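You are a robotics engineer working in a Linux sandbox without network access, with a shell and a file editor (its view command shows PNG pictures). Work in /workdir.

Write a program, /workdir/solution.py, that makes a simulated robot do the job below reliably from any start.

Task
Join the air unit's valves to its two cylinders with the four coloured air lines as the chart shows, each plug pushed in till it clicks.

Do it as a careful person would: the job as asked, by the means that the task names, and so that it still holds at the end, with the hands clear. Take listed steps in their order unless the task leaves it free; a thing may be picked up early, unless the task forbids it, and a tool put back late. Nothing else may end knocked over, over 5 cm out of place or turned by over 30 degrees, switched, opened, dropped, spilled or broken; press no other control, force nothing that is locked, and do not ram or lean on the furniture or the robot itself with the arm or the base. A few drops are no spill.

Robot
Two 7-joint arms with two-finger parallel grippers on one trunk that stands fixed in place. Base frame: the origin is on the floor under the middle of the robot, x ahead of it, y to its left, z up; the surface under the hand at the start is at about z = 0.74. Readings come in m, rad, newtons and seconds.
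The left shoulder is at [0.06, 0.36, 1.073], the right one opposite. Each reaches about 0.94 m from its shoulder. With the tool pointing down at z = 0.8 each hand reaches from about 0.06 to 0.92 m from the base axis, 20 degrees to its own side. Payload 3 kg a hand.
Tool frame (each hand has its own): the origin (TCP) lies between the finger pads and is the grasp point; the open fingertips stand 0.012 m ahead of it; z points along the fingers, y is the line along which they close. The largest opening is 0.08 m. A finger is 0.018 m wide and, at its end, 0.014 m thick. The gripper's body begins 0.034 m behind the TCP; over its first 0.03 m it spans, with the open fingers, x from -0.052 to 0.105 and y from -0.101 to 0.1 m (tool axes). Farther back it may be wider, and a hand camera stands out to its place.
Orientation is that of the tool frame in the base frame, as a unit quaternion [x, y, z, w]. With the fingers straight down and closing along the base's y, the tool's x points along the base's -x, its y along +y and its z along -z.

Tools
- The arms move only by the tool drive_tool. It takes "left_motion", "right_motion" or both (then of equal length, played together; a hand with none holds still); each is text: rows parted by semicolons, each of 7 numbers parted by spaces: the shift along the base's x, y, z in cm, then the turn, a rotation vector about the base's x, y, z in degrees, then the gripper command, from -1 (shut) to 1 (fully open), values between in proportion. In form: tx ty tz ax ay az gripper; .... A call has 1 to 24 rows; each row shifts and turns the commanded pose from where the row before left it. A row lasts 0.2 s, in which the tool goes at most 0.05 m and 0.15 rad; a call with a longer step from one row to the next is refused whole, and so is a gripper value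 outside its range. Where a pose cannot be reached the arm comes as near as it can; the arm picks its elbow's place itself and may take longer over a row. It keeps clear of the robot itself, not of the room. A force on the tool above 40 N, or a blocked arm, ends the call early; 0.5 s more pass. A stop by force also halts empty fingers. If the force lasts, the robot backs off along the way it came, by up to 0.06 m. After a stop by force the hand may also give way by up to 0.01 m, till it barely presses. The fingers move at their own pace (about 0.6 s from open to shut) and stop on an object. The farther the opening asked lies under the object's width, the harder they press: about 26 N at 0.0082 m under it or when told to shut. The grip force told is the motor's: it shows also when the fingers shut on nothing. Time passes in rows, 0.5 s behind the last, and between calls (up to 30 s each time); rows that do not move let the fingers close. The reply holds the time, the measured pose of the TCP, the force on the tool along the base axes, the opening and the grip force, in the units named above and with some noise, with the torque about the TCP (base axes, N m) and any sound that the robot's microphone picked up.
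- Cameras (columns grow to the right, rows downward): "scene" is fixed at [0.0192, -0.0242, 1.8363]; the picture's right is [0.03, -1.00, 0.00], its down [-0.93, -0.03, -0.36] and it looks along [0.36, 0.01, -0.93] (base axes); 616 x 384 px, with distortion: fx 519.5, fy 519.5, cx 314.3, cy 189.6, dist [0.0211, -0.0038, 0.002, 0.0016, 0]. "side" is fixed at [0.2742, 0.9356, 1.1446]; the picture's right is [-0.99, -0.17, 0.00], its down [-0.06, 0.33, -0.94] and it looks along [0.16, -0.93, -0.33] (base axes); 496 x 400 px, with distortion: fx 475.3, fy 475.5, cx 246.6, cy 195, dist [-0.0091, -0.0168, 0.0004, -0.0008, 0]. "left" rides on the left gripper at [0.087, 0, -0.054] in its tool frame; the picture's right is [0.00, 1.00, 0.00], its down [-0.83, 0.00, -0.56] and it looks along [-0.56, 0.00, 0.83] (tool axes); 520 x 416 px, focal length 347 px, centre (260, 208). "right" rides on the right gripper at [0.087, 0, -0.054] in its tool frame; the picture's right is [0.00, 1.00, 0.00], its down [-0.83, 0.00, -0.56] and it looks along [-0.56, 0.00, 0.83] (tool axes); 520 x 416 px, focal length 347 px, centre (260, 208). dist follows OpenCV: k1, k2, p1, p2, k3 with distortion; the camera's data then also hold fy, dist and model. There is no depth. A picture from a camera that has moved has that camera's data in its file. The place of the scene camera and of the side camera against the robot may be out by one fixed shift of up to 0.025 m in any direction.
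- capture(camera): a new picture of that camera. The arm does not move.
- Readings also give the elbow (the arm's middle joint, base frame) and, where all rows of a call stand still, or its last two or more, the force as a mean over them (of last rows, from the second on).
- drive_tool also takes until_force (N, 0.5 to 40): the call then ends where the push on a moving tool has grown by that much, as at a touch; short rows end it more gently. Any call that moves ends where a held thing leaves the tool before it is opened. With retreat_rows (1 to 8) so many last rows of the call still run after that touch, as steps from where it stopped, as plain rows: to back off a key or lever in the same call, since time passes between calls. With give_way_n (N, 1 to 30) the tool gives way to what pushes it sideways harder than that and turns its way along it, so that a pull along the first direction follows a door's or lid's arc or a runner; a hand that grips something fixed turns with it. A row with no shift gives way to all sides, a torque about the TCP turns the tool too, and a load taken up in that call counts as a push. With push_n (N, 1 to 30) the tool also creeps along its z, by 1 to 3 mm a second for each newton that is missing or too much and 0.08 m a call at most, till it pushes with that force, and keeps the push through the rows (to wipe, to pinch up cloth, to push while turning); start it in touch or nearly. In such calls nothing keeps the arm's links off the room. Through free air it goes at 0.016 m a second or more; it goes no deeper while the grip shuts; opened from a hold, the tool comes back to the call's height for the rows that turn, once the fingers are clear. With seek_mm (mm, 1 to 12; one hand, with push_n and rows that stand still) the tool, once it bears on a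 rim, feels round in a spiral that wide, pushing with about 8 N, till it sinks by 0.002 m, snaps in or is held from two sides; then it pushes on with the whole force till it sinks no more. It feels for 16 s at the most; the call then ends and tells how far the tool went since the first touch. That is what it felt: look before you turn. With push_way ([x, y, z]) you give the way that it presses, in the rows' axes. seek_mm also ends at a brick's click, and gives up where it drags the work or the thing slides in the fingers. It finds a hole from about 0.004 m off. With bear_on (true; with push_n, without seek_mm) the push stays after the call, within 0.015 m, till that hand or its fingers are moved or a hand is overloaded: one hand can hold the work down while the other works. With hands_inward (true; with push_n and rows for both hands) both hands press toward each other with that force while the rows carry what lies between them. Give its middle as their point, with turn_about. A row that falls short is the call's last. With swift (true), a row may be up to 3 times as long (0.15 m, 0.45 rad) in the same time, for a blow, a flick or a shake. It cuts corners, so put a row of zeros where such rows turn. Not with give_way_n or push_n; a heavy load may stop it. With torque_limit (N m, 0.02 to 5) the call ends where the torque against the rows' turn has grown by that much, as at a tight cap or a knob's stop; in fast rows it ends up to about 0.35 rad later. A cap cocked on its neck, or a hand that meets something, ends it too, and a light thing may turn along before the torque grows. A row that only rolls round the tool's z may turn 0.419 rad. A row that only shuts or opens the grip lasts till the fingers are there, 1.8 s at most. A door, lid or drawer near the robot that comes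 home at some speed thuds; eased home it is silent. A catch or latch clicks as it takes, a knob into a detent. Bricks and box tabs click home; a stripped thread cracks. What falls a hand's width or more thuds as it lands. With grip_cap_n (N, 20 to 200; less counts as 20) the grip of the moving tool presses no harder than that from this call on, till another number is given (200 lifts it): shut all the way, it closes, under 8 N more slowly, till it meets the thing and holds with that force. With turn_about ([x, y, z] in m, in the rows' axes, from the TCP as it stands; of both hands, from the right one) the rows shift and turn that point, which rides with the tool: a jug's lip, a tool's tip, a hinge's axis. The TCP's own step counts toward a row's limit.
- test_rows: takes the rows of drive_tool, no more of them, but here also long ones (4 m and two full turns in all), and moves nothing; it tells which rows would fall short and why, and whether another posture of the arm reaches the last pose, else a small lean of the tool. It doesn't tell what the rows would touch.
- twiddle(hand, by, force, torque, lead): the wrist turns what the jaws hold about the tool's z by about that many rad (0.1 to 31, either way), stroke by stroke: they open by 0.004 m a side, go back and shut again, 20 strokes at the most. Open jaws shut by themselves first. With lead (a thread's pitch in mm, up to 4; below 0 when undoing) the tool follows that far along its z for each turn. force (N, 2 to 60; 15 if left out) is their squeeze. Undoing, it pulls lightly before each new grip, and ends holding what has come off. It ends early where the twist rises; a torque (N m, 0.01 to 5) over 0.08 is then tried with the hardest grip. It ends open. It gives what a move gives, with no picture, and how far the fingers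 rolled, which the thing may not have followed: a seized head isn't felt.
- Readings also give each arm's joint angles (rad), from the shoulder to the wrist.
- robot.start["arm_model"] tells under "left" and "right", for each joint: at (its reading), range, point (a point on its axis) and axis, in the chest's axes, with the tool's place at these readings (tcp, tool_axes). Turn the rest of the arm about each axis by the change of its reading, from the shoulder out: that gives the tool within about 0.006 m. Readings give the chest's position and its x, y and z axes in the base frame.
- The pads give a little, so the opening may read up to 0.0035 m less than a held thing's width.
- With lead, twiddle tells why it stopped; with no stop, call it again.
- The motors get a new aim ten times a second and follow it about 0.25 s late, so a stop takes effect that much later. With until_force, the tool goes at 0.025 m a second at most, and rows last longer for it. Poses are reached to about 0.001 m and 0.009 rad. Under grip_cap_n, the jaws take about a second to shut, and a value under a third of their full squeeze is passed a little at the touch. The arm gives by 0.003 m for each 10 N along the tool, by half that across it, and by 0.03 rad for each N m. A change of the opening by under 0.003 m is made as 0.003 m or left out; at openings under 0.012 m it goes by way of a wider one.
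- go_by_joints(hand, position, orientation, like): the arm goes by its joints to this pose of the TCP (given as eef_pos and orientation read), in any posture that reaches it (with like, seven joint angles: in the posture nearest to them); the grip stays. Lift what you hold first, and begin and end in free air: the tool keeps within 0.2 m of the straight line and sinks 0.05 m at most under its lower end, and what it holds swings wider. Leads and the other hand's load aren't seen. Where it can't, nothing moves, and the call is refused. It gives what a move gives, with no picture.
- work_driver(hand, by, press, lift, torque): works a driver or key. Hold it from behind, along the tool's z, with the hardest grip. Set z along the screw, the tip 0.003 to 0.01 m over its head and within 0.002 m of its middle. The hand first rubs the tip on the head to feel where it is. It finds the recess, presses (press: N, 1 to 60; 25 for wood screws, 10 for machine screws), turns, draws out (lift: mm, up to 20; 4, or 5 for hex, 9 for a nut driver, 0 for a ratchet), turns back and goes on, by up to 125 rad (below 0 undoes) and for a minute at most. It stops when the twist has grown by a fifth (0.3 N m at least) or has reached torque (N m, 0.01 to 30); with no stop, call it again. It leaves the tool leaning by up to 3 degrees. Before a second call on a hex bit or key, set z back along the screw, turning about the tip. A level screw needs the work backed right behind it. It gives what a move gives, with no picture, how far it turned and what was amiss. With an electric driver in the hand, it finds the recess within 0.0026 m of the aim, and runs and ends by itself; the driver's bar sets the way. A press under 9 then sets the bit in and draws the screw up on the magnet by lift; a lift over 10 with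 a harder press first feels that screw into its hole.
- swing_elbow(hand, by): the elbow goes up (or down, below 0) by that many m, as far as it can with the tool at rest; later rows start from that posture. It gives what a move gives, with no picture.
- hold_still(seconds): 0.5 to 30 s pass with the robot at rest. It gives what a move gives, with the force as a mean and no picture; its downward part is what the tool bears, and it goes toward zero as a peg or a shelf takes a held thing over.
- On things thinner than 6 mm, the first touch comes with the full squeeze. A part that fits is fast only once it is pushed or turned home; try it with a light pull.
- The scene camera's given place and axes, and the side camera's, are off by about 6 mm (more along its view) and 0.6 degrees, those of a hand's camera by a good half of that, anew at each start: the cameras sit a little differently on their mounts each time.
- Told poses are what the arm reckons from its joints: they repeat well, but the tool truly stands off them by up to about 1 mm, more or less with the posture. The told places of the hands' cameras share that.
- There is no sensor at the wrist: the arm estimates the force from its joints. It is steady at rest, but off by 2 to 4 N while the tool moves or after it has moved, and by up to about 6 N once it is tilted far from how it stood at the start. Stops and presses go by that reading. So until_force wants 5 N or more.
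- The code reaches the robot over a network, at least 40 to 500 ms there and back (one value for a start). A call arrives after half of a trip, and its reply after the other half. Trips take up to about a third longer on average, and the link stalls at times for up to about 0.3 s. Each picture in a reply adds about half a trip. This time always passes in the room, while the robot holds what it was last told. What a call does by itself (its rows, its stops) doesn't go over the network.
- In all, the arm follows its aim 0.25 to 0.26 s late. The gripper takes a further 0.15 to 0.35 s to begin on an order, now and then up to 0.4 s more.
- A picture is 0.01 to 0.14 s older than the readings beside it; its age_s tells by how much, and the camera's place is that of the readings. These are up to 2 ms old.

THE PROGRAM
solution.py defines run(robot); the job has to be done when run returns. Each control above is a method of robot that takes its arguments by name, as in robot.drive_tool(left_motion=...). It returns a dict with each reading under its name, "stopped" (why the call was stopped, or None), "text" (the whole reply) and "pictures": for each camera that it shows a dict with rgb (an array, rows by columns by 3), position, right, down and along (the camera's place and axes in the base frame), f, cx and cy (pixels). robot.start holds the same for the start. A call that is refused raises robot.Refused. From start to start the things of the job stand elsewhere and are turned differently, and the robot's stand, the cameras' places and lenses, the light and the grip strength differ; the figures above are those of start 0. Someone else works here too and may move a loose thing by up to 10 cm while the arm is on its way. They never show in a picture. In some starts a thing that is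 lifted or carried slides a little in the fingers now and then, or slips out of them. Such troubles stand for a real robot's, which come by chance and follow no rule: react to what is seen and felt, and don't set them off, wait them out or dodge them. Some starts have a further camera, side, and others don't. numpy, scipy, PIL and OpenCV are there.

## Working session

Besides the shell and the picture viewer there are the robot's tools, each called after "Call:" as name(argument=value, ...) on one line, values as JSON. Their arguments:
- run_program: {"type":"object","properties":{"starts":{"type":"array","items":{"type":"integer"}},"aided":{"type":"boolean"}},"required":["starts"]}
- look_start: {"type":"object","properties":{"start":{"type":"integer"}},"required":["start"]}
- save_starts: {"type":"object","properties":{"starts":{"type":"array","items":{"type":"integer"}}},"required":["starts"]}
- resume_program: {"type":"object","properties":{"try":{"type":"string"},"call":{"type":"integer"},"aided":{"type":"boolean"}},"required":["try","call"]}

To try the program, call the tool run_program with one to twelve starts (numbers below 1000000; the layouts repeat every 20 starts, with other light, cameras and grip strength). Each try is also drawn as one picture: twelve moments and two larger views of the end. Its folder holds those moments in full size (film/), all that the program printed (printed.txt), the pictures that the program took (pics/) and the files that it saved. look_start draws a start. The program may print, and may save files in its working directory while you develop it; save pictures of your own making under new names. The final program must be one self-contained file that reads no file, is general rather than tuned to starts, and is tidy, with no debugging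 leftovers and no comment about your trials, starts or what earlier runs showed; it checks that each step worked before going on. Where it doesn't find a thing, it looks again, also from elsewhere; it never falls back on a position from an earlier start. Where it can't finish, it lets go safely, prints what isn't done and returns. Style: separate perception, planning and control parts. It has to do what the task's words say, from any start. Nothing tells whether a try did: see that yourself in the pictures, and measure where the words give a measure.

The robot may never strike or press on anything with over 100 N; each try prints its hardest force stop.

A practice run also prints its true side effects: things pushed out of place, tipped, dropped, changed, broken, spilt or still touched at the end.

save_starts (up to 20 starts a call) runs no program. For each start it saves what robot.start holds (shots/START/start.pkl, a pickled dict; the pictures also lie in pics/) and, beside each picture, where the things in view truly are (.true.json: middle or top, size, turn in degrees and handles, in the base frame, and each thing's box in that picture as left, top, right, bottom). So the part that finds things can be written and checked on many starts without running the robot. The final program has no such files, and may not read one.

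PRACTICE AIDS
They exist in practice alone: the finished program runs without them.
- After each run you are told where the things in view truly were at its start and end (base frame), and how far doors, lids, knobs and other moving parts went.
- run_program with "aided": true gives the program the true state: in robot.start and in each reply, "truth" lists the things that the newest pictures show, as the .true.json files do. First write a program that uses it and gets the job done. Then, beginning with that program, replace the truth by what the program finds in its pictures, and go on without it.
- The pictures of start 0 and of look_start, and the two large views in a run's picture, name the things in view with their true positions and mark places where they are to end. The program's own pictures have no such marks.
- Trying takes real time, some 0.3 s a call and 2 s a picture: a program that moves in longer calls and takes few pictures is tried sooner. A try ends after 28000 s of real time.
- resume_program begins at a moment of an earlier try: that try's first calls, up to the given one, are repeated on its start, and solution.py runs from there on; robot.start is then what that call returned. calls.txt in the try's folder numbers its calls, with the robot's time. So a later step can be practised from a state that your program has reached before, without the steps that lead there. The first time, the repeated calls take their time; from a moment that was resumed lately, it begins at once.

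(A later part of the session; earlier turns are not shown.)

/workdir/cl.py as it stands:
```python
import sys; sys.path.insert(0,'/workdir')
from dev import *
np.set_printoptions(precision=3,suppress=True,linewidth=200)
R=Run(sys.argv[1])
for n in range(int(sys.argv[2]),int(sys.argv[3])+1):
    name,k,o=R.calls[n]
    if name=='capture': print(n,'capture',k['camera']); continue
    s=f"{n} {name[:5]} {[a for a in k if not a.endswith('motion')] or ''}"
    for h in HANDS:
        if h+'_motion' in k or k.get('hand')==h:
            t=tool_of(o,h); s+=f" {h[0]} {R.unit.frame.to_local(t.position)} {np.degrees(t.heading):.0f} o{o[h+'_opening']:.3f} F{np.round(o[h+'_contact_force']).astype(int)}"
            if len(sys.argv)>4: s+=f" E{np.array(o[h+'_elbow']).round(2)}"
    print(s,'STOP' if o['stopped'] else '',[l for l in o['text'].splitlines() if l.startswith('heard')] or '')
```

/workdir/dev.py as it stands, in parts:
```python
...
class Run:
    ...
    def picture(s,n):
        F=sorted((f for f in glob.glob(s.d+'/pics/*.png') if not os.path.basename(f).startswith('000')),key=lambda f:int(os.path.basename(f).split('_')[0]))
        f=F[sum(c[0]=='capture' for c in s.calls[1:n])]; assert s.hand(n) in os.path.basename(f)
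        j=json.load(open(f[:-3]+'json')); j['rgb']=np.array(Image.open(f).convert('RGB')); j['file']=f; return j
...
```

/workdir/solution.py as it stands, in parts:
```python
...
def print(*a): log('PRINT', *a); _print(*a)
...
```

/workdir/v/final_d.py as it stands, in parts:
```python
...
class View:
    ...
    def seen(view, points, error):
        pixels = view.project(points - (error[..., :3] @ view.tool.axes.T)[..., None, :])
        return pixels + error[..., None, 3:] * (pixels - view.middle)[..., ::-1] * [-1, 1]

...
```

Call:
run_program(starts=[460,462,463,465,467,468,471,472,474,476,478,479], aided=true)

```text
start 460: the program ran to its end; ended at 583 s after 248 calls; force stops 0; side effects: none; picture: runs/058_start460/film.png
truly, at the start (base frame, m): blue air line middle [0.473, -0.372, 0.743]; blue tube plug middle [0.556, -0.321, 0.747], turned -71.0 degrees; blue tube plug middle [0.57, -0.362, 0.747], turned -71.0 degrees; red air line middle [0.525, 0.463, 0.743]; red tube plug middle [0.617, 0.428, 0.747], turned -124.0 degrees; red tube plug middle [0.592, 0.392, 0.747], turned -124.0 degrees; yellow air line middle [0.363, 0.3, 0.743]; yellow tube plug middle [0.453, 0.338, 0.747], turned -80.0 degrees; yellow tube plug middle [0.461, 0.295, 0.747], turned -80.0 degrees; green air line middle [0.295, -0.468, 0.743]; green tube plug middle [0.381, -0.423, 0.747], turned -75.0 degrees; green tube plug middle [0.392, -0.465, 0.747], turned -75.0 degrees; air line chart middle [0.668, -0.044, 0.875], turned -100.0 degrees
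truly, at the end (base frame, m): blue air line middle [0.341, 0.081, 0.761]; blue tube plug middle [0.431, 0.118, 0.782], turned -90.0 degrees; blue tube plug middle [0.432, 0.047, 0.782], turned -90.0 degrees; red air line middle [0.347, 0.096, 0.766]; red tube plug middle [0.432, 0.186, 0.782], turned -89.0 degrees; red tube plug middle [0.431, 0.009, 0.782], turned -90.0 degrees; yellow air line middle [0.347, -0.117, 0.766]; yellow tube plug middle [0.431, -0.029, 0.782], turned -90.0 degrees; yellow tube plug middle [0.431, -0.206, 0.782], turned -90.0 degrees; green air line middle [0.34, -0.101, 0.761]; green tube plug middle [0.431, -0.067, 0.782], turned -90.0 degrees; green tube plug middle [0.431, -0.138, 0.782], turned -90.0 degrees
Setback: the right hand ended 0.051 m short (forced drop)
All four lines are joined as the chart shows.

start 462: the program ran to its end; ended at 715 s after 274 calls; force stops 0; side effects: none; picture: runs/058_start462/film.png
truly, at the start (base frame, m): blue air line middle [0.273, -0.245, 0.743]; blue tube plug middle [0.364, -0.28, 0.747], turned -124.0 degrees; blue tube plug middle [0.34, -0.316, 0.747], turned -124.0 degrees; red air line middle [0.471, 0.348, 0.743]; red tube plug middle [0.569, 0.346, 0.747], turned -104.0 degrees; red tube plug middle [0.558, 0.303, 0.747], turned -104.0 degrees; yellow air line middle [0.375, 0.26, 0.743]; yellow tube plug middle [0.469, 0.234, 0.747], turned -118.0 degrees; yellow tube plug middle [0.449, 0.195, 0.747], turned -118.0 degrees; green air line middle [0.294, -0.447, 0.743]; green tube plug middle [0.384, -0.484, 0.747], turned -126.0 degrees; green tube plug middle [0.358, -0.52, 0.747], turned -126.0 degrees; air line chart middle [0.741, -0.07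, 0.875], turned -81.0 degrees
truly, at the end (base frame, m): blue air line middle [0.341, -0.014, 0.759]; blue tube plug middle [0.431, 0.018, 0.782], turned -90.0 degrees; blue tube plug middle [0.431, -0.053, 0.782], turned -90.0 degrees; red air line middle [0.348, -0.002, 0.763]; red tube plug middle [0.431, 0.086, 0.782], turned -90.0 degrees; red tube plug middle [0.431, -0.091, 0.782], turned -90.0 degrees; yellow air line middle [0.347, -0.217, 0.766]; yellow tube plug middle [0.431, -0.129, 0.782], turned -90.0 degrees; yellow tube plug middle [0.431, -0.306, 0.782], turned -90.0 degrees; green air line middle [0.34, -0.201, 0.761]; green tube plug middle [0.431, -0.167, 0.782], turned -90.0 degrees; green tube plug middle [0.431, -0.238, 0.782], turned -90.0 degrees
Setback: the left hand ended 0.123 m short (forced drop)
Setback: the left hand ended 0.135 m short (forced drop)
All four lines are joined as the chart shows.

start 463: the program ran to its end; ended at 609 s after 292 calls; force stops 0; side effects: none; picture: runs/058_start463/film.png
truly, at the start (base frame, m): blue air line middle [0.601, -0.263, 0.743]; blue tube plug middle [0.692, -0.228, 0.747], turned -82.0 degrees; blue tube plug middle [0.699, -0.271, 0.747], turned -82.0 degrees; red air line middle [0.598, 0.38, 0.743]; red tube plug middle [0.677, 0.439, 0.747], turned -66.0 degrees; red tube plug middle [0.694, 0.399, 0.747], turned -66.0 degrees; yellow air line middle [0.377, 0.24, 0.743]; yellow tube plug middle [0.467, 0.277, 0.747], turned -81.0 degrees; yellow tube plug middle [0.474, 0.234, 0.747], turned -81.0 degrees; green air line middle [0.443, -0.371, 0.743]; green tube plug middle [0.533, -0.335, 0.747], turned -81.0 degrees; green tube plug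 middle [0.54, -0.378, 0.747], turned -81.0 degrees; air line chart middle [0.846, 0.068, 0.875], turned -106.0 degrees
truly, at the end (base frame, m): blue air line middle [0.441, 0.134, 0.76]; blue tube plug middle [0.532, 0.168, 0.782], turned -90.0 degrees; blue tube plug middle [0.532, 0.097, 0.782], turned -90.0 degrees; red air line middle [0.449, 0.152, 0.764]; red tube plug middle [0.532, 0.236, 0.782], turned -91.0 degrees; red tube plug middle [0.532, 0.059, 0.782], turned -90.0 degrees; yellow air line middle [0.448, -0.067, 0.765]; yellow tube plug middle [0.531, 0.021, 0.782], turned -90.0 degrees; yellow tube plug middle [0.531, -0.156, 0.782], turned -90.0 degrees; green air line middle [0.445, -0.063, 0.762]; green tube plug middle [0.531, -0.017, 0.782], turned -90.0 degrees; green tube plug middle [0.531, -0.088, 0.782], turned -90.0 degrees
Setback: the right hand ended 0.038 m short (forced drop)
Setback: the left hand ended 0.046 m short (forced drop)
Setback: the left hand ended 0.154 m short (forced drop)
All four lines are joined as the chart shows.

start 465: the program ran to its end; ended at 944 s after 432 calls; force stops 0; side effects: none; picture: runs/058_start465/film.png
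truly, at the start (base frame, m): blue air line middle [0.509, -0.15, 0.746]; blue tube plug middle [0.605, -0.125, 0.747], turned -93.0 degrees; blue tube plug middle [0.603, -0.169, 0.747], turned -93.0 degrees; red air line middle [0.415, 0.501, 0.743]; red tube plug middle [0.496, 0.555, 0.747], turned -69.0 degrees; red tube plug middle [0.512, 0.514, 0.747], turned -69.0 degrees; yellow air line middle [0.312, 0.431, 0.743]; yellow tube plug middle [0.409, 0.442, 0.747], turned -96.0 degrees; yellow tube plug middle [0.404, 0.398, 0.747], turned -96.0 degrees; green air line middle [0.501, -0.325, 0.743]; green tube plug middle [0.579, -0.266, 0.747], turned -66.0 degrees; green tube plug middle [0.597, -0.307, 0.747], turned -66.0 degrees; air line chart middle [0.742, 0.121, 0.875], turned -93.0 degrees
truly, at the end (base frame, m): blue air line middle [0.343, 0.177, 0.759]; blue tube plug middle [0.43, 0.218, 0.781], turned -90.0 degrees; blue tube plug middle [0.432, 0.147, 0.782], turned -90.0 degrees; red air line middle [0.356, 0.21, 0.767]; red tube plug middle [0.431, 0.286, 0.782], turned -97.0 degrees; red tube plug middle [0.431, 0.109, 0.782], turned -92.0 degrees; yellow air line middle [0.347, -0.018, 0.765]; yellow tube plug middle [0.432, 0.071, 0.782], turned -90.0 degrees; yellow tube plug middle [0.431, -0.106, 0.781], turned -90.0 degrees; green air line middle [0.341, 0.002, 0.76]; green tube plug middle [0.432, 0.033, 0.782], turned -90.0 degrees; green tube plug middle [0.431, -0.038, 0.782], turned -90.0 degrees
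Setback: the left hand ended 0.240 m short (forced drop)
Setback: the left hand ended 0.156 m short (forced drop)
Setback: the red plug has slid between the fingers
Setback: the right hand ended 0.361 m short (forced drop)
Setback: the blue plug has slid between the fingers
Setback: the hand met something on its way down to the red line
All four lines are joined as the chart shows.

start 467: the program ran to its end; ended at 798 s after 368 calls; force stops 0; side effects: none; picture: runs/058_start467/film.png
truly, at the start (base frame, m): blue air line middle [0.485, -0.19, 0.743]; blue tube plug middle [0.58, -0.21, 0.747], turned -115.0 degrees; blue tube plug middle [0.562, -0.25, 0.747], turned -115.0 degrees; red air line middle [0.628, 0.495, 0.743]; red tube plug middle [0.726, 0.498, 0.747], turned -102.0 degrees; red tube plug middle [0.717, 0.454, 0.747], turned -102.0 degrees; yellow air line middle [0.611, 0.367, 0.743]; yellow tube plug middle [0.693, 0.403, 0.747], turned -64.0 degrees; yellow tube plug middle [0.712, 0.364, 0.747], turned -64.0 degrees; green air line middle [0.632, -0.362, 0.743]; green tube plug middle [0.696, -0.288, 0.747], turned -54.0 degrees; green tube plug middle [0.722, -0.324, 0.747], turned -54.0 degrees; air line chart middle [0.828, 0.115, 0.875], turned -90.0 degrees
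truly, at the end (base frame, m): blue air line middle [0.491, 0.185, 0.761]; blue tube plug middle [0.582, 0.218, 0.782], turned -90.0 degrees; blue tube plug middle [0.582, 0.147, 0.782], turned -90.0 degrees; red air line middle [0.5, 0.199, 0.76]; red tube plug middle [0.582, 0.286, 0.782], turned -90.0 degrees; red tube plug middle [0.581, 0.109, 0.782], turned -90.0 degrees; yellow air line middle [0.499, -0.009, 0.766]; yellow tube plug middle [0.581, 0.071, 0.782], turned -90.0 degrees; yellow tube plug middle [0.581, -0.106, 0.782], turned -90.0 degrees; green air line middle [0.49, -0.001, 0.761]; green tube plug middle [0.581, 0.033, 0.782], turned -90.0 degrees; green tube plug middle [0.581, -0.038, 0.782], turned -90.0 degrees
Setback: the right hand ended 0.049 m short (forced drop)
Setback: the left hand ended 0.312 m short (forced drop)
Setback: the left hand ended 0.033 m short (forced drop)
Setback: the red plug has slid between the fingers
All four lines are joined as the chart shows.

start 468: the program ran to its end; ended at 609 s after 291 calls; force stops 0; side effects: none; picture: runs/058_start468/film.png
truly, at the start (base frame, m): blue air line middle [0.314, -0.205, 0.743]; blue tube plug middle [0.41, -0.222, 0.747], turned -113.0 degrees; blue tube plug middle [0.392, -0.262, 0.747], turned -113.0 degrees; red air line middle [0.498, 0.465, 0.743]; red tube plug middle [0.595, 0.479, 0.747], turned -95.0 degrees; red tube plug middle [0.591, 0.435, 0.747], turned -95.0 degrees; yellow air line middle [0.554, 0.358, 0.743]; yellow tube plug middle [0.652, 0.361, 0.747], turned -101.0 degrees; yellow tube plug middle [0.644, 0.318, 0.747], turned -101.0 degrees; green air line middle [0.406, -0.357, 0.743]; green tube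 plug middle [0.503, -0.369, 0.747], turned -110.0 degrees; green tube plug middle [0.487, -0.411, 0.747], turned -110.0 degrees; air line chart middle [0.771, -0.076, 0.875], turned -89.0 degrees
truly, at the end (base frame, m): blue air line middle [0.391, 0.129, 0.76]; blue tube plug middle [0.482, 0.168, 0.782], turned -90.0 degrees; blue tube plug middle [0.482, 0.097, 0.782], turned -90.0 degrees; red air line middle [0.398, 0.147, 0.765]; red tube plug middle [0.482, 0.236, 0.782], turned -90.0 degrees; red tube plug middle [0.481, 0.059, 0.782], turned -90.0 degrees; yellow air line middle [0.397, -0.067, 0.766]; yellow tube plug middle [0.481, 0.021, 0.782], turned -90.0 degrees; yellow tube plug middle [0.481, -0.156, 0.782], turned -89.0 degrees; green air line middle [0.39, -0.052, 0.761]; green tube plug middle [0.481, -0.017, 0.782], turned -90.0 degrees; green tube plug middle [0.481, -0.088, 0.782], turned -90.0 degrees
Setback: the right hand ended 0.083 m short (forced drop)
Setback: the left hand ended 0.100 m short (forced drop)
Setback: the left hand ended 0.055 m short (forced drop)
All four lines are joined as the chart shows.

start 471: the program ran to its end; ended at 663 s after 293 calls; force stops 0; side effects: none; picture: runs/058_start471/film.png
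truly, at the start (base frame, m): blue air line middle [0.588, -0.281, 0.743]; blue tube plug middle [0.665, -0.222, 0.747], turned -65.0 degrees; blue tube plug middle [0.683, -0.262, 0.747], turned -65.0 degrees; red air line middle [0.542, 0.417, 0.743]; red tube plug middle [0.624, 0.471, 0.747], turned -70.0 degrees; red tube plug middle [0.639, 0.429, 0.747], turned -69.0 degrees; yellow air line middle [0.462, 0.372, 0.744]; yellow tube plug middle [0.561, 0.375, 0.747], turned -101.0 degrees; yellow tube plug middle [0.551, 0.329, 0.747], turned -103.0 degrees; green air line middle [0.55, -0.382, 0.743]; green tube plug middle [0.648, -0.38, 0.747], turned -102.0 degrees; green tube plug middle [0.639, -0.423, 0.747], turned -102.0 degrees; air line chart middle [0.804, 0.013, 0.875], turned -87.0 degrees
truly, at the end (base frame, m): blue air line middle [0.441, 0.135, 0.76]; blue tube plug middle [0.531, 0.168, 0.782], turned -90.0 degrees; blue tube plug middle [0.531, 0.097, 0.782], turned -90.0 degrees; red air line middle [0.448, 0.148, 0.764]; red tube plug middle [0.531, 0.236, 0.782], turned -90.0 degrees; red tube plug middle [0.531, 0.059, 0.782], turned -90.0 degrees; yellow air line middle [0.448, -0.069, 0.765]; yellow tube plug middle [0.531, 0.021, 0.782], turned -90.0 degrees; yellow tube plug middle [0.531, -0.156, 0.782], turned -90.0 degrees; green air line middle [0.44, -0.049, 0.761]; green tube plug middle [0.531, -0.017, 0.782], turned -90.0 degrees; green tube plug middle [0.531, -0.088, 0.782], turned -89.0 degrees
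Setback: the green plug has slid between the fingers
Setback: the right hand ended 0.066 m short (forced drop)
Setback: the left hand ended 0.074 m short (forced drop)
All four lines are joined as the chart shows.

start 472: the program ran to its end; ended at 803 s after 311 calls; force stops 0; side effects: none; picture: runs/058_start472/film.png
truly, at the start (base frame, m): blue air line middle [0.301, -0.396, 0.743]; blue tube plug middle [0.391, -0.36, 0.747], turned -81.0 degrees; blue tube plug middle [0.398, -0.403, 0.747], turned -81.0 degrees; red air line middle [0.397, 0.307, 0.743]; red tube plug middle [0.473, 0.369, 0.747], turned -64.0 degrees; red tube plug middle [0.492, 0.33, 0.747], turned -64.0 degrees; yellow air line middle [0.507, 0.186, 0.747]; yellow tube plug middle [0.589, 0.231, 0.747], turned -67.0 degrees; yellow tube plug middle [0.607, 0.19, 0.747], turned -67.0 degrees; green air line middle [0.501, -0.528, 0.743]; green tube plug middle [0.564, -0.454, 0.747], turned -54.0 degrees; green tube plug middle [0.59, -0.489, 0.747], turned -54.0 degrees; air line chart middle [0.728, -0.097, 0.875], turned -84.0 degrees; tied tube coil middle [0.85, 0.36, 0.751], turned -160.0 degrees
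truly, at the end (base frame, m): blue air line middle [0.341, 0.033, 0.76]; blue tube plug middle [0.432, 0.068, 0.782], turned -90.0 degrees; blue tube plug middle [0.431, -0.003, 0.782], turned -90.0 degrees; red air line middle [0.348, 0.047, 0.764]; red tube plug middle [0.431, 0.136, 0.782], turned -90.0 degrees; red tube plug middle [0.431, -0.041, 0.782], turned -90.0 degrees; yellow air line middle [0.348, -0.163, 0.767]; yellow tube plug middle [0.431, -0.079, 0.782], turned -90.0 degrees; yellow tube plug middle [0.431, -0.256, 0.782], turned -90.0 degrees; green air line middle [0.34, -0.149, 0.761]; green tube plug middle [0.431, -0.117, 0.782], turned -90.0 degrees; green tube plug middle [0.431, -0.188, 0.782], turned -90.0 degrees
Setback: the left hand ended 0.053 m short (forced drop)
Setback: the right hand ended 0.132 m short (forced drop)
Setback: the left hand ended 0.021 m short (forced drop)
All four lines are joined as the chart shows.

start 474: the program ran to its end; ended at 948 s after 433 calls; force stops 0; side effects: none; picture: runs/058_start474/film.png
truly, at the start (base frame, m): blue air line middle [0.529, -0.269, 0.743]; blue tube plug middle [0.607, -0.211, 0.747], turned -66.0 degrees; blue tube plug middle [0.625, -0.251, 0.747], turned -66.0 degrees; red air line middle [0.512, 0.4, 0.743]; red tube plug middle [0.594, 0.453, 0.747], turned -70.0 degrees; red tube plug middle [0.609, 0.412, 0.747], turned -70.0 degrees; yellow air line middle [0.289, 0.413, 0.743]; yellow tube plug middle [0.387, 0.412, 0.747], turned -103.0 degrees; yellow tube plug middle [0.377, 0.37, 0.747], turned -103.0 degrees; green air line middle [0.429, -0.221, 0.743]; green tube plug middle [0.519, -0.184, 0.747], turned -80.0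 degrees; green tube plug middle [0.526, -0.227, 0.747], turned -80.0 degrees; air line chart middle [0.742, 0.121, 0.875], turned -75.0 degrees
truly, at the end (base frame, m): blue air line middle [0.341, 0.19, 0.761]; blue tube plug middle [0.431, 0.218, 0.782], turned -90.0 degrees; blue tube plug middle [0.431, 0.147, 0.782], turned -90.0 degrees; red air line middle [0.348, 0.199, 0.763]; red tube plug middle [0.431, 0.286, 0.782], turned -90.0 degrees; red tube plug middle [0.431, 0.109, 0.782], turned -90.0 degrees; yellow air line middle [0.349, -0.017, 0.761]; yellow tube plug middle [0.431, 0.071, 0.782], turned -90.0 degrees; yellow tube plug middle [0.431, -0.106, 0.782], turned -90.0 degrees; green air line middle [0.34, -0.004, 0.761]; green tube plug middle [0.431, 0.033, 0.782], turned -90.0 degrees; green tube plug middle [0.431, -0.038, 0.782], turned -90.0 degrees
Setback: the left hand ended 0.027 m short (forced drop)
Setback: the left hand ended 0.009 m short (forced drop)
Setback: the hand met something on its way down to the red line
Setback: the hand met something on its way down to the red line
Setback: the hand met something on its way down to the red line
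Setback: the hand met something on its way down to the red line
Setback: the hand met something on its way down to the red line
The plug has come out of 1A
All four lines are joined as the chart shows.

start 476: the program ran to its end; ended at 595 s after 287 calls; force stops 0; side effects: none; picture: runs/058_start476/film.png
truly, at the start (base frame, m): blue air line middle [0.56, -0.272, 0.743]; blue tube plug middle [0.634, -0.209, 0.747], turned -63.0 degrees; blue tube plug middle [0.654, -0.248, 0.747], turned -62.0 degrees; red air line middle [0.514, 0.524, 0.743]; red tube plug middle [0.612, 0.523, 0.747], turned -103.0 degrees; red tube plug middle [0.602, 0.481, 0.747], turned -103.0 degrees; yellow air line middle [0.357, 0.418, 0.743]; yellow tube plug middle [0.454, 0.406, 0.747], turned -110.0 degrees; yellow tube plug middle [0.439, 0.365, 0.747], turned -110.0 degrees; green air line middle [0.353, -0.345, 0.743]; green tube plug middle [0.448, -0.321, 0.747], turned -89.0 degrees; green tube plug middle [0.449, -0.365, 0.747], turned -89.0 degrees; air line chart middle [0.773, 0.135, 0.875], turned -82.0 degrees; levelling foot middle [0.908, -0.32, 0.775], turned -87.0 degrees
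truly, at the end (base frame, m): blue air line middle [0.39, 0.181, 0.76]; blue tube plug middle [0.481, 0.218, 0.782], turned -90.0 degrees; blue tube plug middle [0.481, 0.147, 0.782], turned -90.0 degrees; red air line middle [0.397, 0.198, 0.765]; red tube plug middle [0.481, 0.286, 0.782], turned -90.0 degrees; red tube plug middle [0.481, 0.109, 0.782], turned -89.0 degrees; yellow air line middle [0.397, -0.017, 0.766]; yellow tube plug middle [0.481, 0.071, 0.782], turned -90.0 degrees; yellow tube plug middle [0.481, -0.106, 0.782], turned -90.0 degrees; green air line middle [0.39, -0.002, 0.761]; green tube plug middle [0.481, 0.033, 0.782], turned -90.0 degrees; green tube plug middle [0.481, -0.038, 0.782], turned -90.0 degrees
Setback: the right hand ended 0.206 m short (forced drop)
Setback: the left hand ended 0.004 m short (forced drop)
Setback: the left hand ended 0.150 m short (forced drop)
All four lines are joined as the chart shows.

start 478: the program ran to its end; ended at 738 s after 330 calls; force stops 0; side effects: none; picture: runs/058_start478/film.png
truly, at the start (base frame, m): blue air line middle [0.493, -0.343, 0.743]; blue tube plug middle [0.592, -0.333, 0.747], turned -103.0 degrees; blue tube plug middle [0.582, -0.376, 0.747], turned -103.0 degrees; red air line middle [0.536, 0.229, 0.745]; red tube plug middle [0.613, 0.227, 0.747], turned -77.0 degrees; red tube plug middle [0.623, 0.184, 0.747], turned -77.0 degrees; yellow air line middle [0.459, 0.326, 0.743]; yellow tube plug middle [0.554, 0.302, 0.747], turned -117.0 degrees; yellow tube plug middle [0.534, 0.263, 0.747], turned -117.0 degrees; green air line middle [0.431, -0.409, 0.743]; green tube plug middle [0.528, -0.419, 0.747], turned -109.0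 degrees; green tube plug middle [0.514, -0.461, 0.747], turned -109.0 degrees; air line chart middle [0.745, -0.098, 0.875], turned -82.0 degrees
truly, at the end (base frame, m): blue air line middle [0.342, 0.026, 0.758]; blue tube plug middle [0.432, 0.068, 0.782], turned -90.0 degrees; blue tube plug middle [0.431, -0.003, 0.782], turned -90.0 degrees; red air line middle [0.353, 0.062, 0.764]; red tube plug middle [0.432, 0.136, 0.782], turned -90.0 degrees; red tube plug middle [0.431, -0.041, 0.782], turned -89.0 degrees; yellow air line middle [0.349, -0.167, 0.762]; yellow tube plug middle [0.431, -0.079, 0.782], turned -90.0 degrees; yellow tube plug middle [0.431, -0.256, 0.782], turned -90.0 degrees; green air line middle [0.366, -0.183, 0.763]; green tube plug middle [0.431, -0.117, 0.782], turned -90.0 degrees; green tube plug middle [0.431, -0.188, 0.782], turned -90.0 degrees
Setback: the right hand ended 0.005 m short (forced drop)
Setback: the left hand ended 0.035 m short (forced drop)
Setback: the left hand ended 0.240 m short (forced drop)
Setback: the red plug has slid between the fingers
All four lines are joined as the chart shows.

start 479: the program ran to its end; ended at 705 s after 330 calls; force stops 0; side effects: none; picture: runs/058_start479/film.png
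truly, at the start (base frame, m): blue air line middle [0.45, -0.386, 0.743]; blue tube plug middle [0.547, -0.398, 0.747], turned -113.0 degrees; blue tube plug middle [0.53, -0.438, 0.747], turned -113.0 degrees; red air line middle [0.509, 0.392, 0.743]; red tube plug middle [0.598, 0.351, 0.747], turned -128.0 degrees; red tube plug middle [0.571, 0.316, 0.747], turned -128.0 degrees; yellow air line middle [0.573, 0.173, 0.743]; yellow tube plug middle [0.67, 0.187, 0.747], turned -95.0 degrees; yellow tube plug middle [0.667, 0.143, 0.747], turned -95.0 degrees; green air line middle [0.357, -0.551, 0.743]; green tube plug middle [0.442, -0.503, 0.747], turned -73.0 degrees; green tube plug middle [0.454, -0.545, 0.747], turned -73.0 degrees; air line chart middle [0.694, -0.229, 0.875], turned -92.0 degrees
truly, at the end (base frame, m): blue air line middle [0.391, -0.021, 0.761]; blue tube plug middle [0.481, 0.018, 0.782], turned -90.0 degrees; blue tube plug middle [0.481, -0.053, 0.782], turned -90.0 degrees; red air line middle [0.398, -0.003, 0.766]; red tube plug middle [0.482, 0.086, 0.782], turned -90.0 degrees; red tube plug middle [0.481, -0.091, 0.782], turned -90.0 degrees; yellow air line middle [0.398, -0.217, 0.765]; yellow tube plug middle [0.481, -0.129, 0.782], turned -90.0 degrees; yellow tube plug middle [0.481, -0.306, 0.782], turned -90.0 degrees; green air line middle [0.391, -0.204, 0.76]; green tube plug middle [0.481, -0.167, 0.782], turned -90.0 degrees; green tube plug middle [0.481, -0.238, 0.782], turned -90.0 degrees
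Setback: the right hand ended 0.021 m short (forced drop)
Setback: the right hand ended 0.226 m short (forced drop)
Setback: the left hand ended 0.006 m short (forced drop)
All four lines are joined as the chart shows.
```

```bash
cd /workdir && cp v/final_d.py solution.py && cut -c1-200 runs/058_start474/log.txt | grep -v "\] gap\|heard: snap\|\] touch\|\] pushed\|\] spot" | awk -F'[][]' '$2>215' | sed -n 1,60p; echo; grep "\] gap" runs/058_start465/log.txt | tail -9; python3 - <<'E'
import sys; sys.path.insert(0,'/workdir')
from dev import *
R=Run('058_start465')
n=max(i for i,c in enumerate(R.calls) if c and c[0]=='capture' and c[1]['camera']=='left')
for t in R.calls[n][2]['truth']:
    if 'red' in t['name']: print({k:v for k,v in t.items() if k in('name','centre','yaw','tilt')})
Image.open(R.picture(n)['file']).resize((1040,832),Image.LANCZOS).save('v/a.png')
E
```

```text
[219] ends {'red': [(-0.061, 0.03, -39)], 'yellow': [(-0.142, -0.201, -78)], 'green': [(0.068, -0.277, 10), (0.077, -0.317, 12)]}
[219] moves [('yellow', 'left', False, 7, 1.0, 1.0), ('yellow', 'right', False, 7, 1.9, 1.9), ('red', 'right', False, 3, 4.6, 8.2), ('red', 'left', False, 3, 4.3, 8.7)]
[222] grasp yellow moved [0.8 1.2] pitch 0 skew 0 lean 6 open 0.026 cost 0.0 clear 0.0359 room inf cover 0.0
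[225] down False [-0.2  0.5 -0.2]
[228] held (array([ 0.2, -0. ,  0.3]), 0.0)
[243] ends {'red': [(-0.062, 0.031, -39)], 'green': [(0.069, -0.277, 9), (0.076, -0.317, 12)]}
[243] moves [('green', 'right', False, 6, 7.1, 7.1), ('green', 'right', False, 6, 7.5, 7.5), ('green', 'right', False, 6, 8.0, 8.0), ('red', 'right', False, 3, 4.9, 8.5)]
[245] grasp green moved [1.6 2.3] pitch 0 skew 0 lean 6 open 0.021 cost 0.52 clear 0.0051 room 0.0067 cover 0.0
[248] down False [0.1 0.5 0.1]
[256] held (array([ 1.3, -0. ,  1.1]), 4.0)
[270] ends {'red': [(-0.062, 0.031, -40)], 'green': [(-0.137, -0.012, 64)]}
[270] moves [('green', 'right', False, 5, 0.9, 0.9), ('green', 'left', False, 5, 1.8, 1.8), ('red', 'right', 3, 6.3, 7.1), ('red', 'right', False, 3, 4.7, 8.3)]
[272] grasp green moved [0.2 1.1] pitch 0 skew 0 lean 6 open 0.026 cost 0.09 clear 0.0065 room 0.0607 cover 0.0
[275] down False [-0.4 -0.3  0.6]
[278] held (array([ 0. , -0. ,  0.4]), -1.5)
[293] ends {'red': [(-0.062, 0.03, -40)]}
[293] moves [('red', 'right', False, 3, 4.6, 8.2), ('red', 'right', 4, 7.5, 8.3), ('red', 'right', 5, 7.7, 8.5), ('red', 'left', False, 3, 4.3, 8.7)]
[296] grasp red moved [-1.3  2.5] pitch -14 skew 24 lean 17 open 0.03 cost 3.52 clear 0.0017 room inf cover 0.0
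[298] down True [ 0.2  0.8 17.3]
[298] PRINT Setback: the hand met something on its way down to the red line
[306] ends {'red': [(-0.063, 0.034, -35)]}
[306] moves [('red', 'left', 1, 6.2, 7.4), ('red', 'right', 1, 6.6, 7.8), ('red', 'right', 4, 6.8, 8.0), ('red', 'left', 1, 7.2, 8.4)]
[314] down False [ 0.1 -0.1 -0.3]
[315] pinch red [-0.091  0.059  0.024] -15 [-0.154  0.035  0.016] -20 rest 0.038 opening 0.0036
[325] ends {'red': [(-0.064, 0.039, -41)]}
[325] moves [('red', 'right', 1, 6.7, 8.7), ('red', 'right', 1, 6.7, 8.7), ('red', 'left', 1, 6.3, 9.6), ('red', 'left', 1, 6.3, 9.6)]
[333] down False [0.3 0.3 0.1]
[334] pinch red [-0.095  0.054  0.022] 1 [-0.154  0.035  0.016] -20 rest 0.038 opening 0.0036
[335]     heard: pop
[345] ends {'red': [(-0.133, 0.021, -55)]}
[345] moves [('red', 'right', 1, 7.4, 11.0), ('red', 'left', 1, 8.0, 11.6), ('red', 'right', 1, 8.4, 12.0), ('red', 'right', 1, 8.4, 12.0)]
[354] down False [-0.  -0.  -0.1]
[355] pinch red [-0.152  0.053  0.013] 111 [-0.184  0.005  0.016] 130 rest 0.038 opening 0.0031
[365] ends {'red': [(-0.168, 0.014, -82)]}
[365] moves [('red', 'left', False, 3, 1.3, 4.1), ('red', 'right', False, 3, 1.6, 4.8), ('red', 'left', False, None, 10.2, 11.8), ('red', 'right', True, None, 10.5, 12.5)]
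[367] grasp red moved [1.1 0.7] pitch 0 skew -36 lean 6 open 0.042 cost 0.63 clear 0.026 room inf cover 0.0
[370] down False [-0.1  0.3 -0.1]
[373] held (array([-1.4,  0. , -1.5]), -3.5)
[384] PRINT The plug has come out of 1A
[388] ends {'blue': [(-0.095, -0.014, -42)]}
[388] moves [('blue', 'left', 1, 1.3, 1.3), ('blue', 'left', 1, 1.3, 1.3), ('blue', 'left', 2, 1.3, 1.3), ('blue', 'left', 2, 1.3, 1.3)]
[396] down False [-0.5  0.2  0. ]
[397] pinch blue [-0.129  0.015  0.013] -40 [-0.182  0.024  0.016] -50 rest 0.034 opening 0.0025
[407] ends {'blue': [(-0.147, -0.013, -60)]}
[407] moves [('blue', 'left', False, 2, 0.7, 1.1), ('blue', 'right', False, 2, 3.0, 3.0), ('blue', 'left', False, None, 9.6, 10.0), ('blue', 'right', True, None, 10.0, 10.0)]
[410] grasp blue moved [-1.3  0.9] pitch -14 skew 0 lean 6 open 0.026 cost 0.0 clear 0.0084 room inf cover 0.0
[413] down False [ 0.9 -0.   0.4]
[416] held (array([ 1.9, -0. ,  1.7]), 5.5)
[433] PRINT All four lines are joined as the chart shows.

[426] gap 2 []
[430] gap 0 [0.3]
[430] gap 1 [1.8]
[430] gap 2 [0.4]
[430] gap 3 [1.3]
[430] gap 4 [-0.2]
[430] gap 5 [0.4]
[430] gap 6 [0.4]
[430] gap 7 [1.1]
{'name': 'red air line', 'centre': [0.356, 0.21, 0.767]}
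{'name': 'red tube plug', 'centre': [0.431, 0.286, 0.782], 'yaw': -97.0, 'tilt': 89}
{'name': 'red tube plug', 'centre': [0.431, 0.109, 0.782], 'yaw': -92.0, 'tilt': 91}
```

View /workdir/v/a.png

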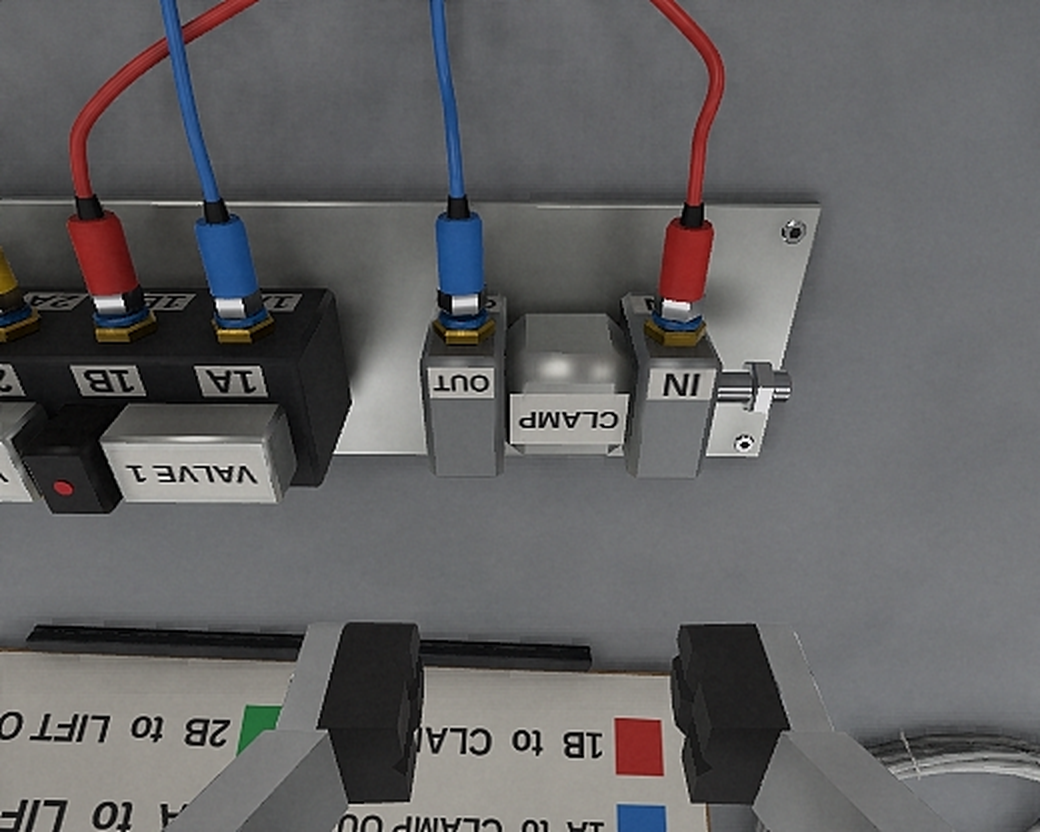

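```bash
cd /workdir && grep -c "pop" runs/058_start465/log.txt; tail -22 runs/058_start465/log.txt | cut -c1-160 | head -13; python3 - <<'E'
import sys; sys.path.insert(0,'/workdir')
from dev import *
import collections
C=collections.Counter()
for d in sorted(glob.glob('runs/058_*')+glob.glob('runs/055_*')+glob.glob('runs/048_*')):
    R=Run(d); seen={}
    for c in R.calls[-9:]:
        for t in c[2].get('truth',[]):
            if 'tube plug' in t['name']: seen[round(t['centre'][1],2)]=t['centre'][0]
    for x in seen.values(): C[round((x*1000-431.5+25)%50-25,1)]+=1
print(sorted(C.items()))
E
python3 cl.py 058_start465 412 424
```

```text
0
[387] grasp red moved [3.5 0.3] pitch 0 skew -144 lean 17 open 0.037 cost 6.1 clear 0.0025 room inf cover 0.006
[390] down False [ 0.9 -0.3  2.2]
[406] ends {'red': [(-0.105, 0.155, 142)]}
[406] moves [('red', 'right', False, 0, 6.1, 7.3), ('red', 'right', 2, 6.9, 9.7), ('red', 'left', 2, 9.2, 12.4), ('red', 'right', 2, 9.7, 12.5)]
[409] grasp red moved [4.6 1.9] pitch 0 skew -36 lean 6 open 0.042 cost 1.38 clear 0.0032 room inf cover 0.054
[412] down False [-0.8  0.1 -0.4]
[415] held (array([-2. , -0. , -2.4]), -5.0)
[417] touch [-6.7 -0.3  0.1] 0 True
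[418]     heard: snap
[418] pushed 22 [ 4.4  0.4 -0.3] 1
[426] gap 0 [-1.5]
[426] gap 1 [0.7]
[426] gap 2 []
[(-1.5, 1), (-0.5, 187), (0.5, 52)]
412 drive ['until_force'] r [-0.103  0.159  0.015] 108 o0.043 F[1 0 0]  
413 drive  r [-0.102  0.159  0.015] 108 o0.013 F[0 0 0]  
414 drive ['until_force'] r [-0.054  0.196  0.075] 1 o0.013 F[1 0 0]  
415 capture right
416 drive  r [-0.042  0.195  0.048] -0 o0.013 F[0 0 0]  
417 drive ['until_force'] r [-0.023  0.196  0.048] 0 o0.013 F[0 1 2] STOP 
418 drive ['push_n', 'push_way'] r [-0.012  0.196  0.047] -0 o0.013 F[-23 -13   5]  ['heard: snap']
419 drive  r [-0.012  0.196  0.047] 0 o0.024 F[1 1 1]  
420 drive ['until_force'] r [-0.011  0.197  0.089] 0 o0.024 F[1 1 0]  
421 drive  r [-0.011  0.197  0.09 ] 0 o0.080 F[0 2 1]  
422 drive ['until_force'] r [-0.011  0.197  0.207] 0 o0.080 F[0 1 1]  
423 drive ['until_force'] r [-0.011  0.196  0.325] 0 o0.080 F[ 1  0 -1]  
424 drive ['until_force'] r [-0.011  0.196  0.369] 0 o0.080 F[1 1 1]  
```

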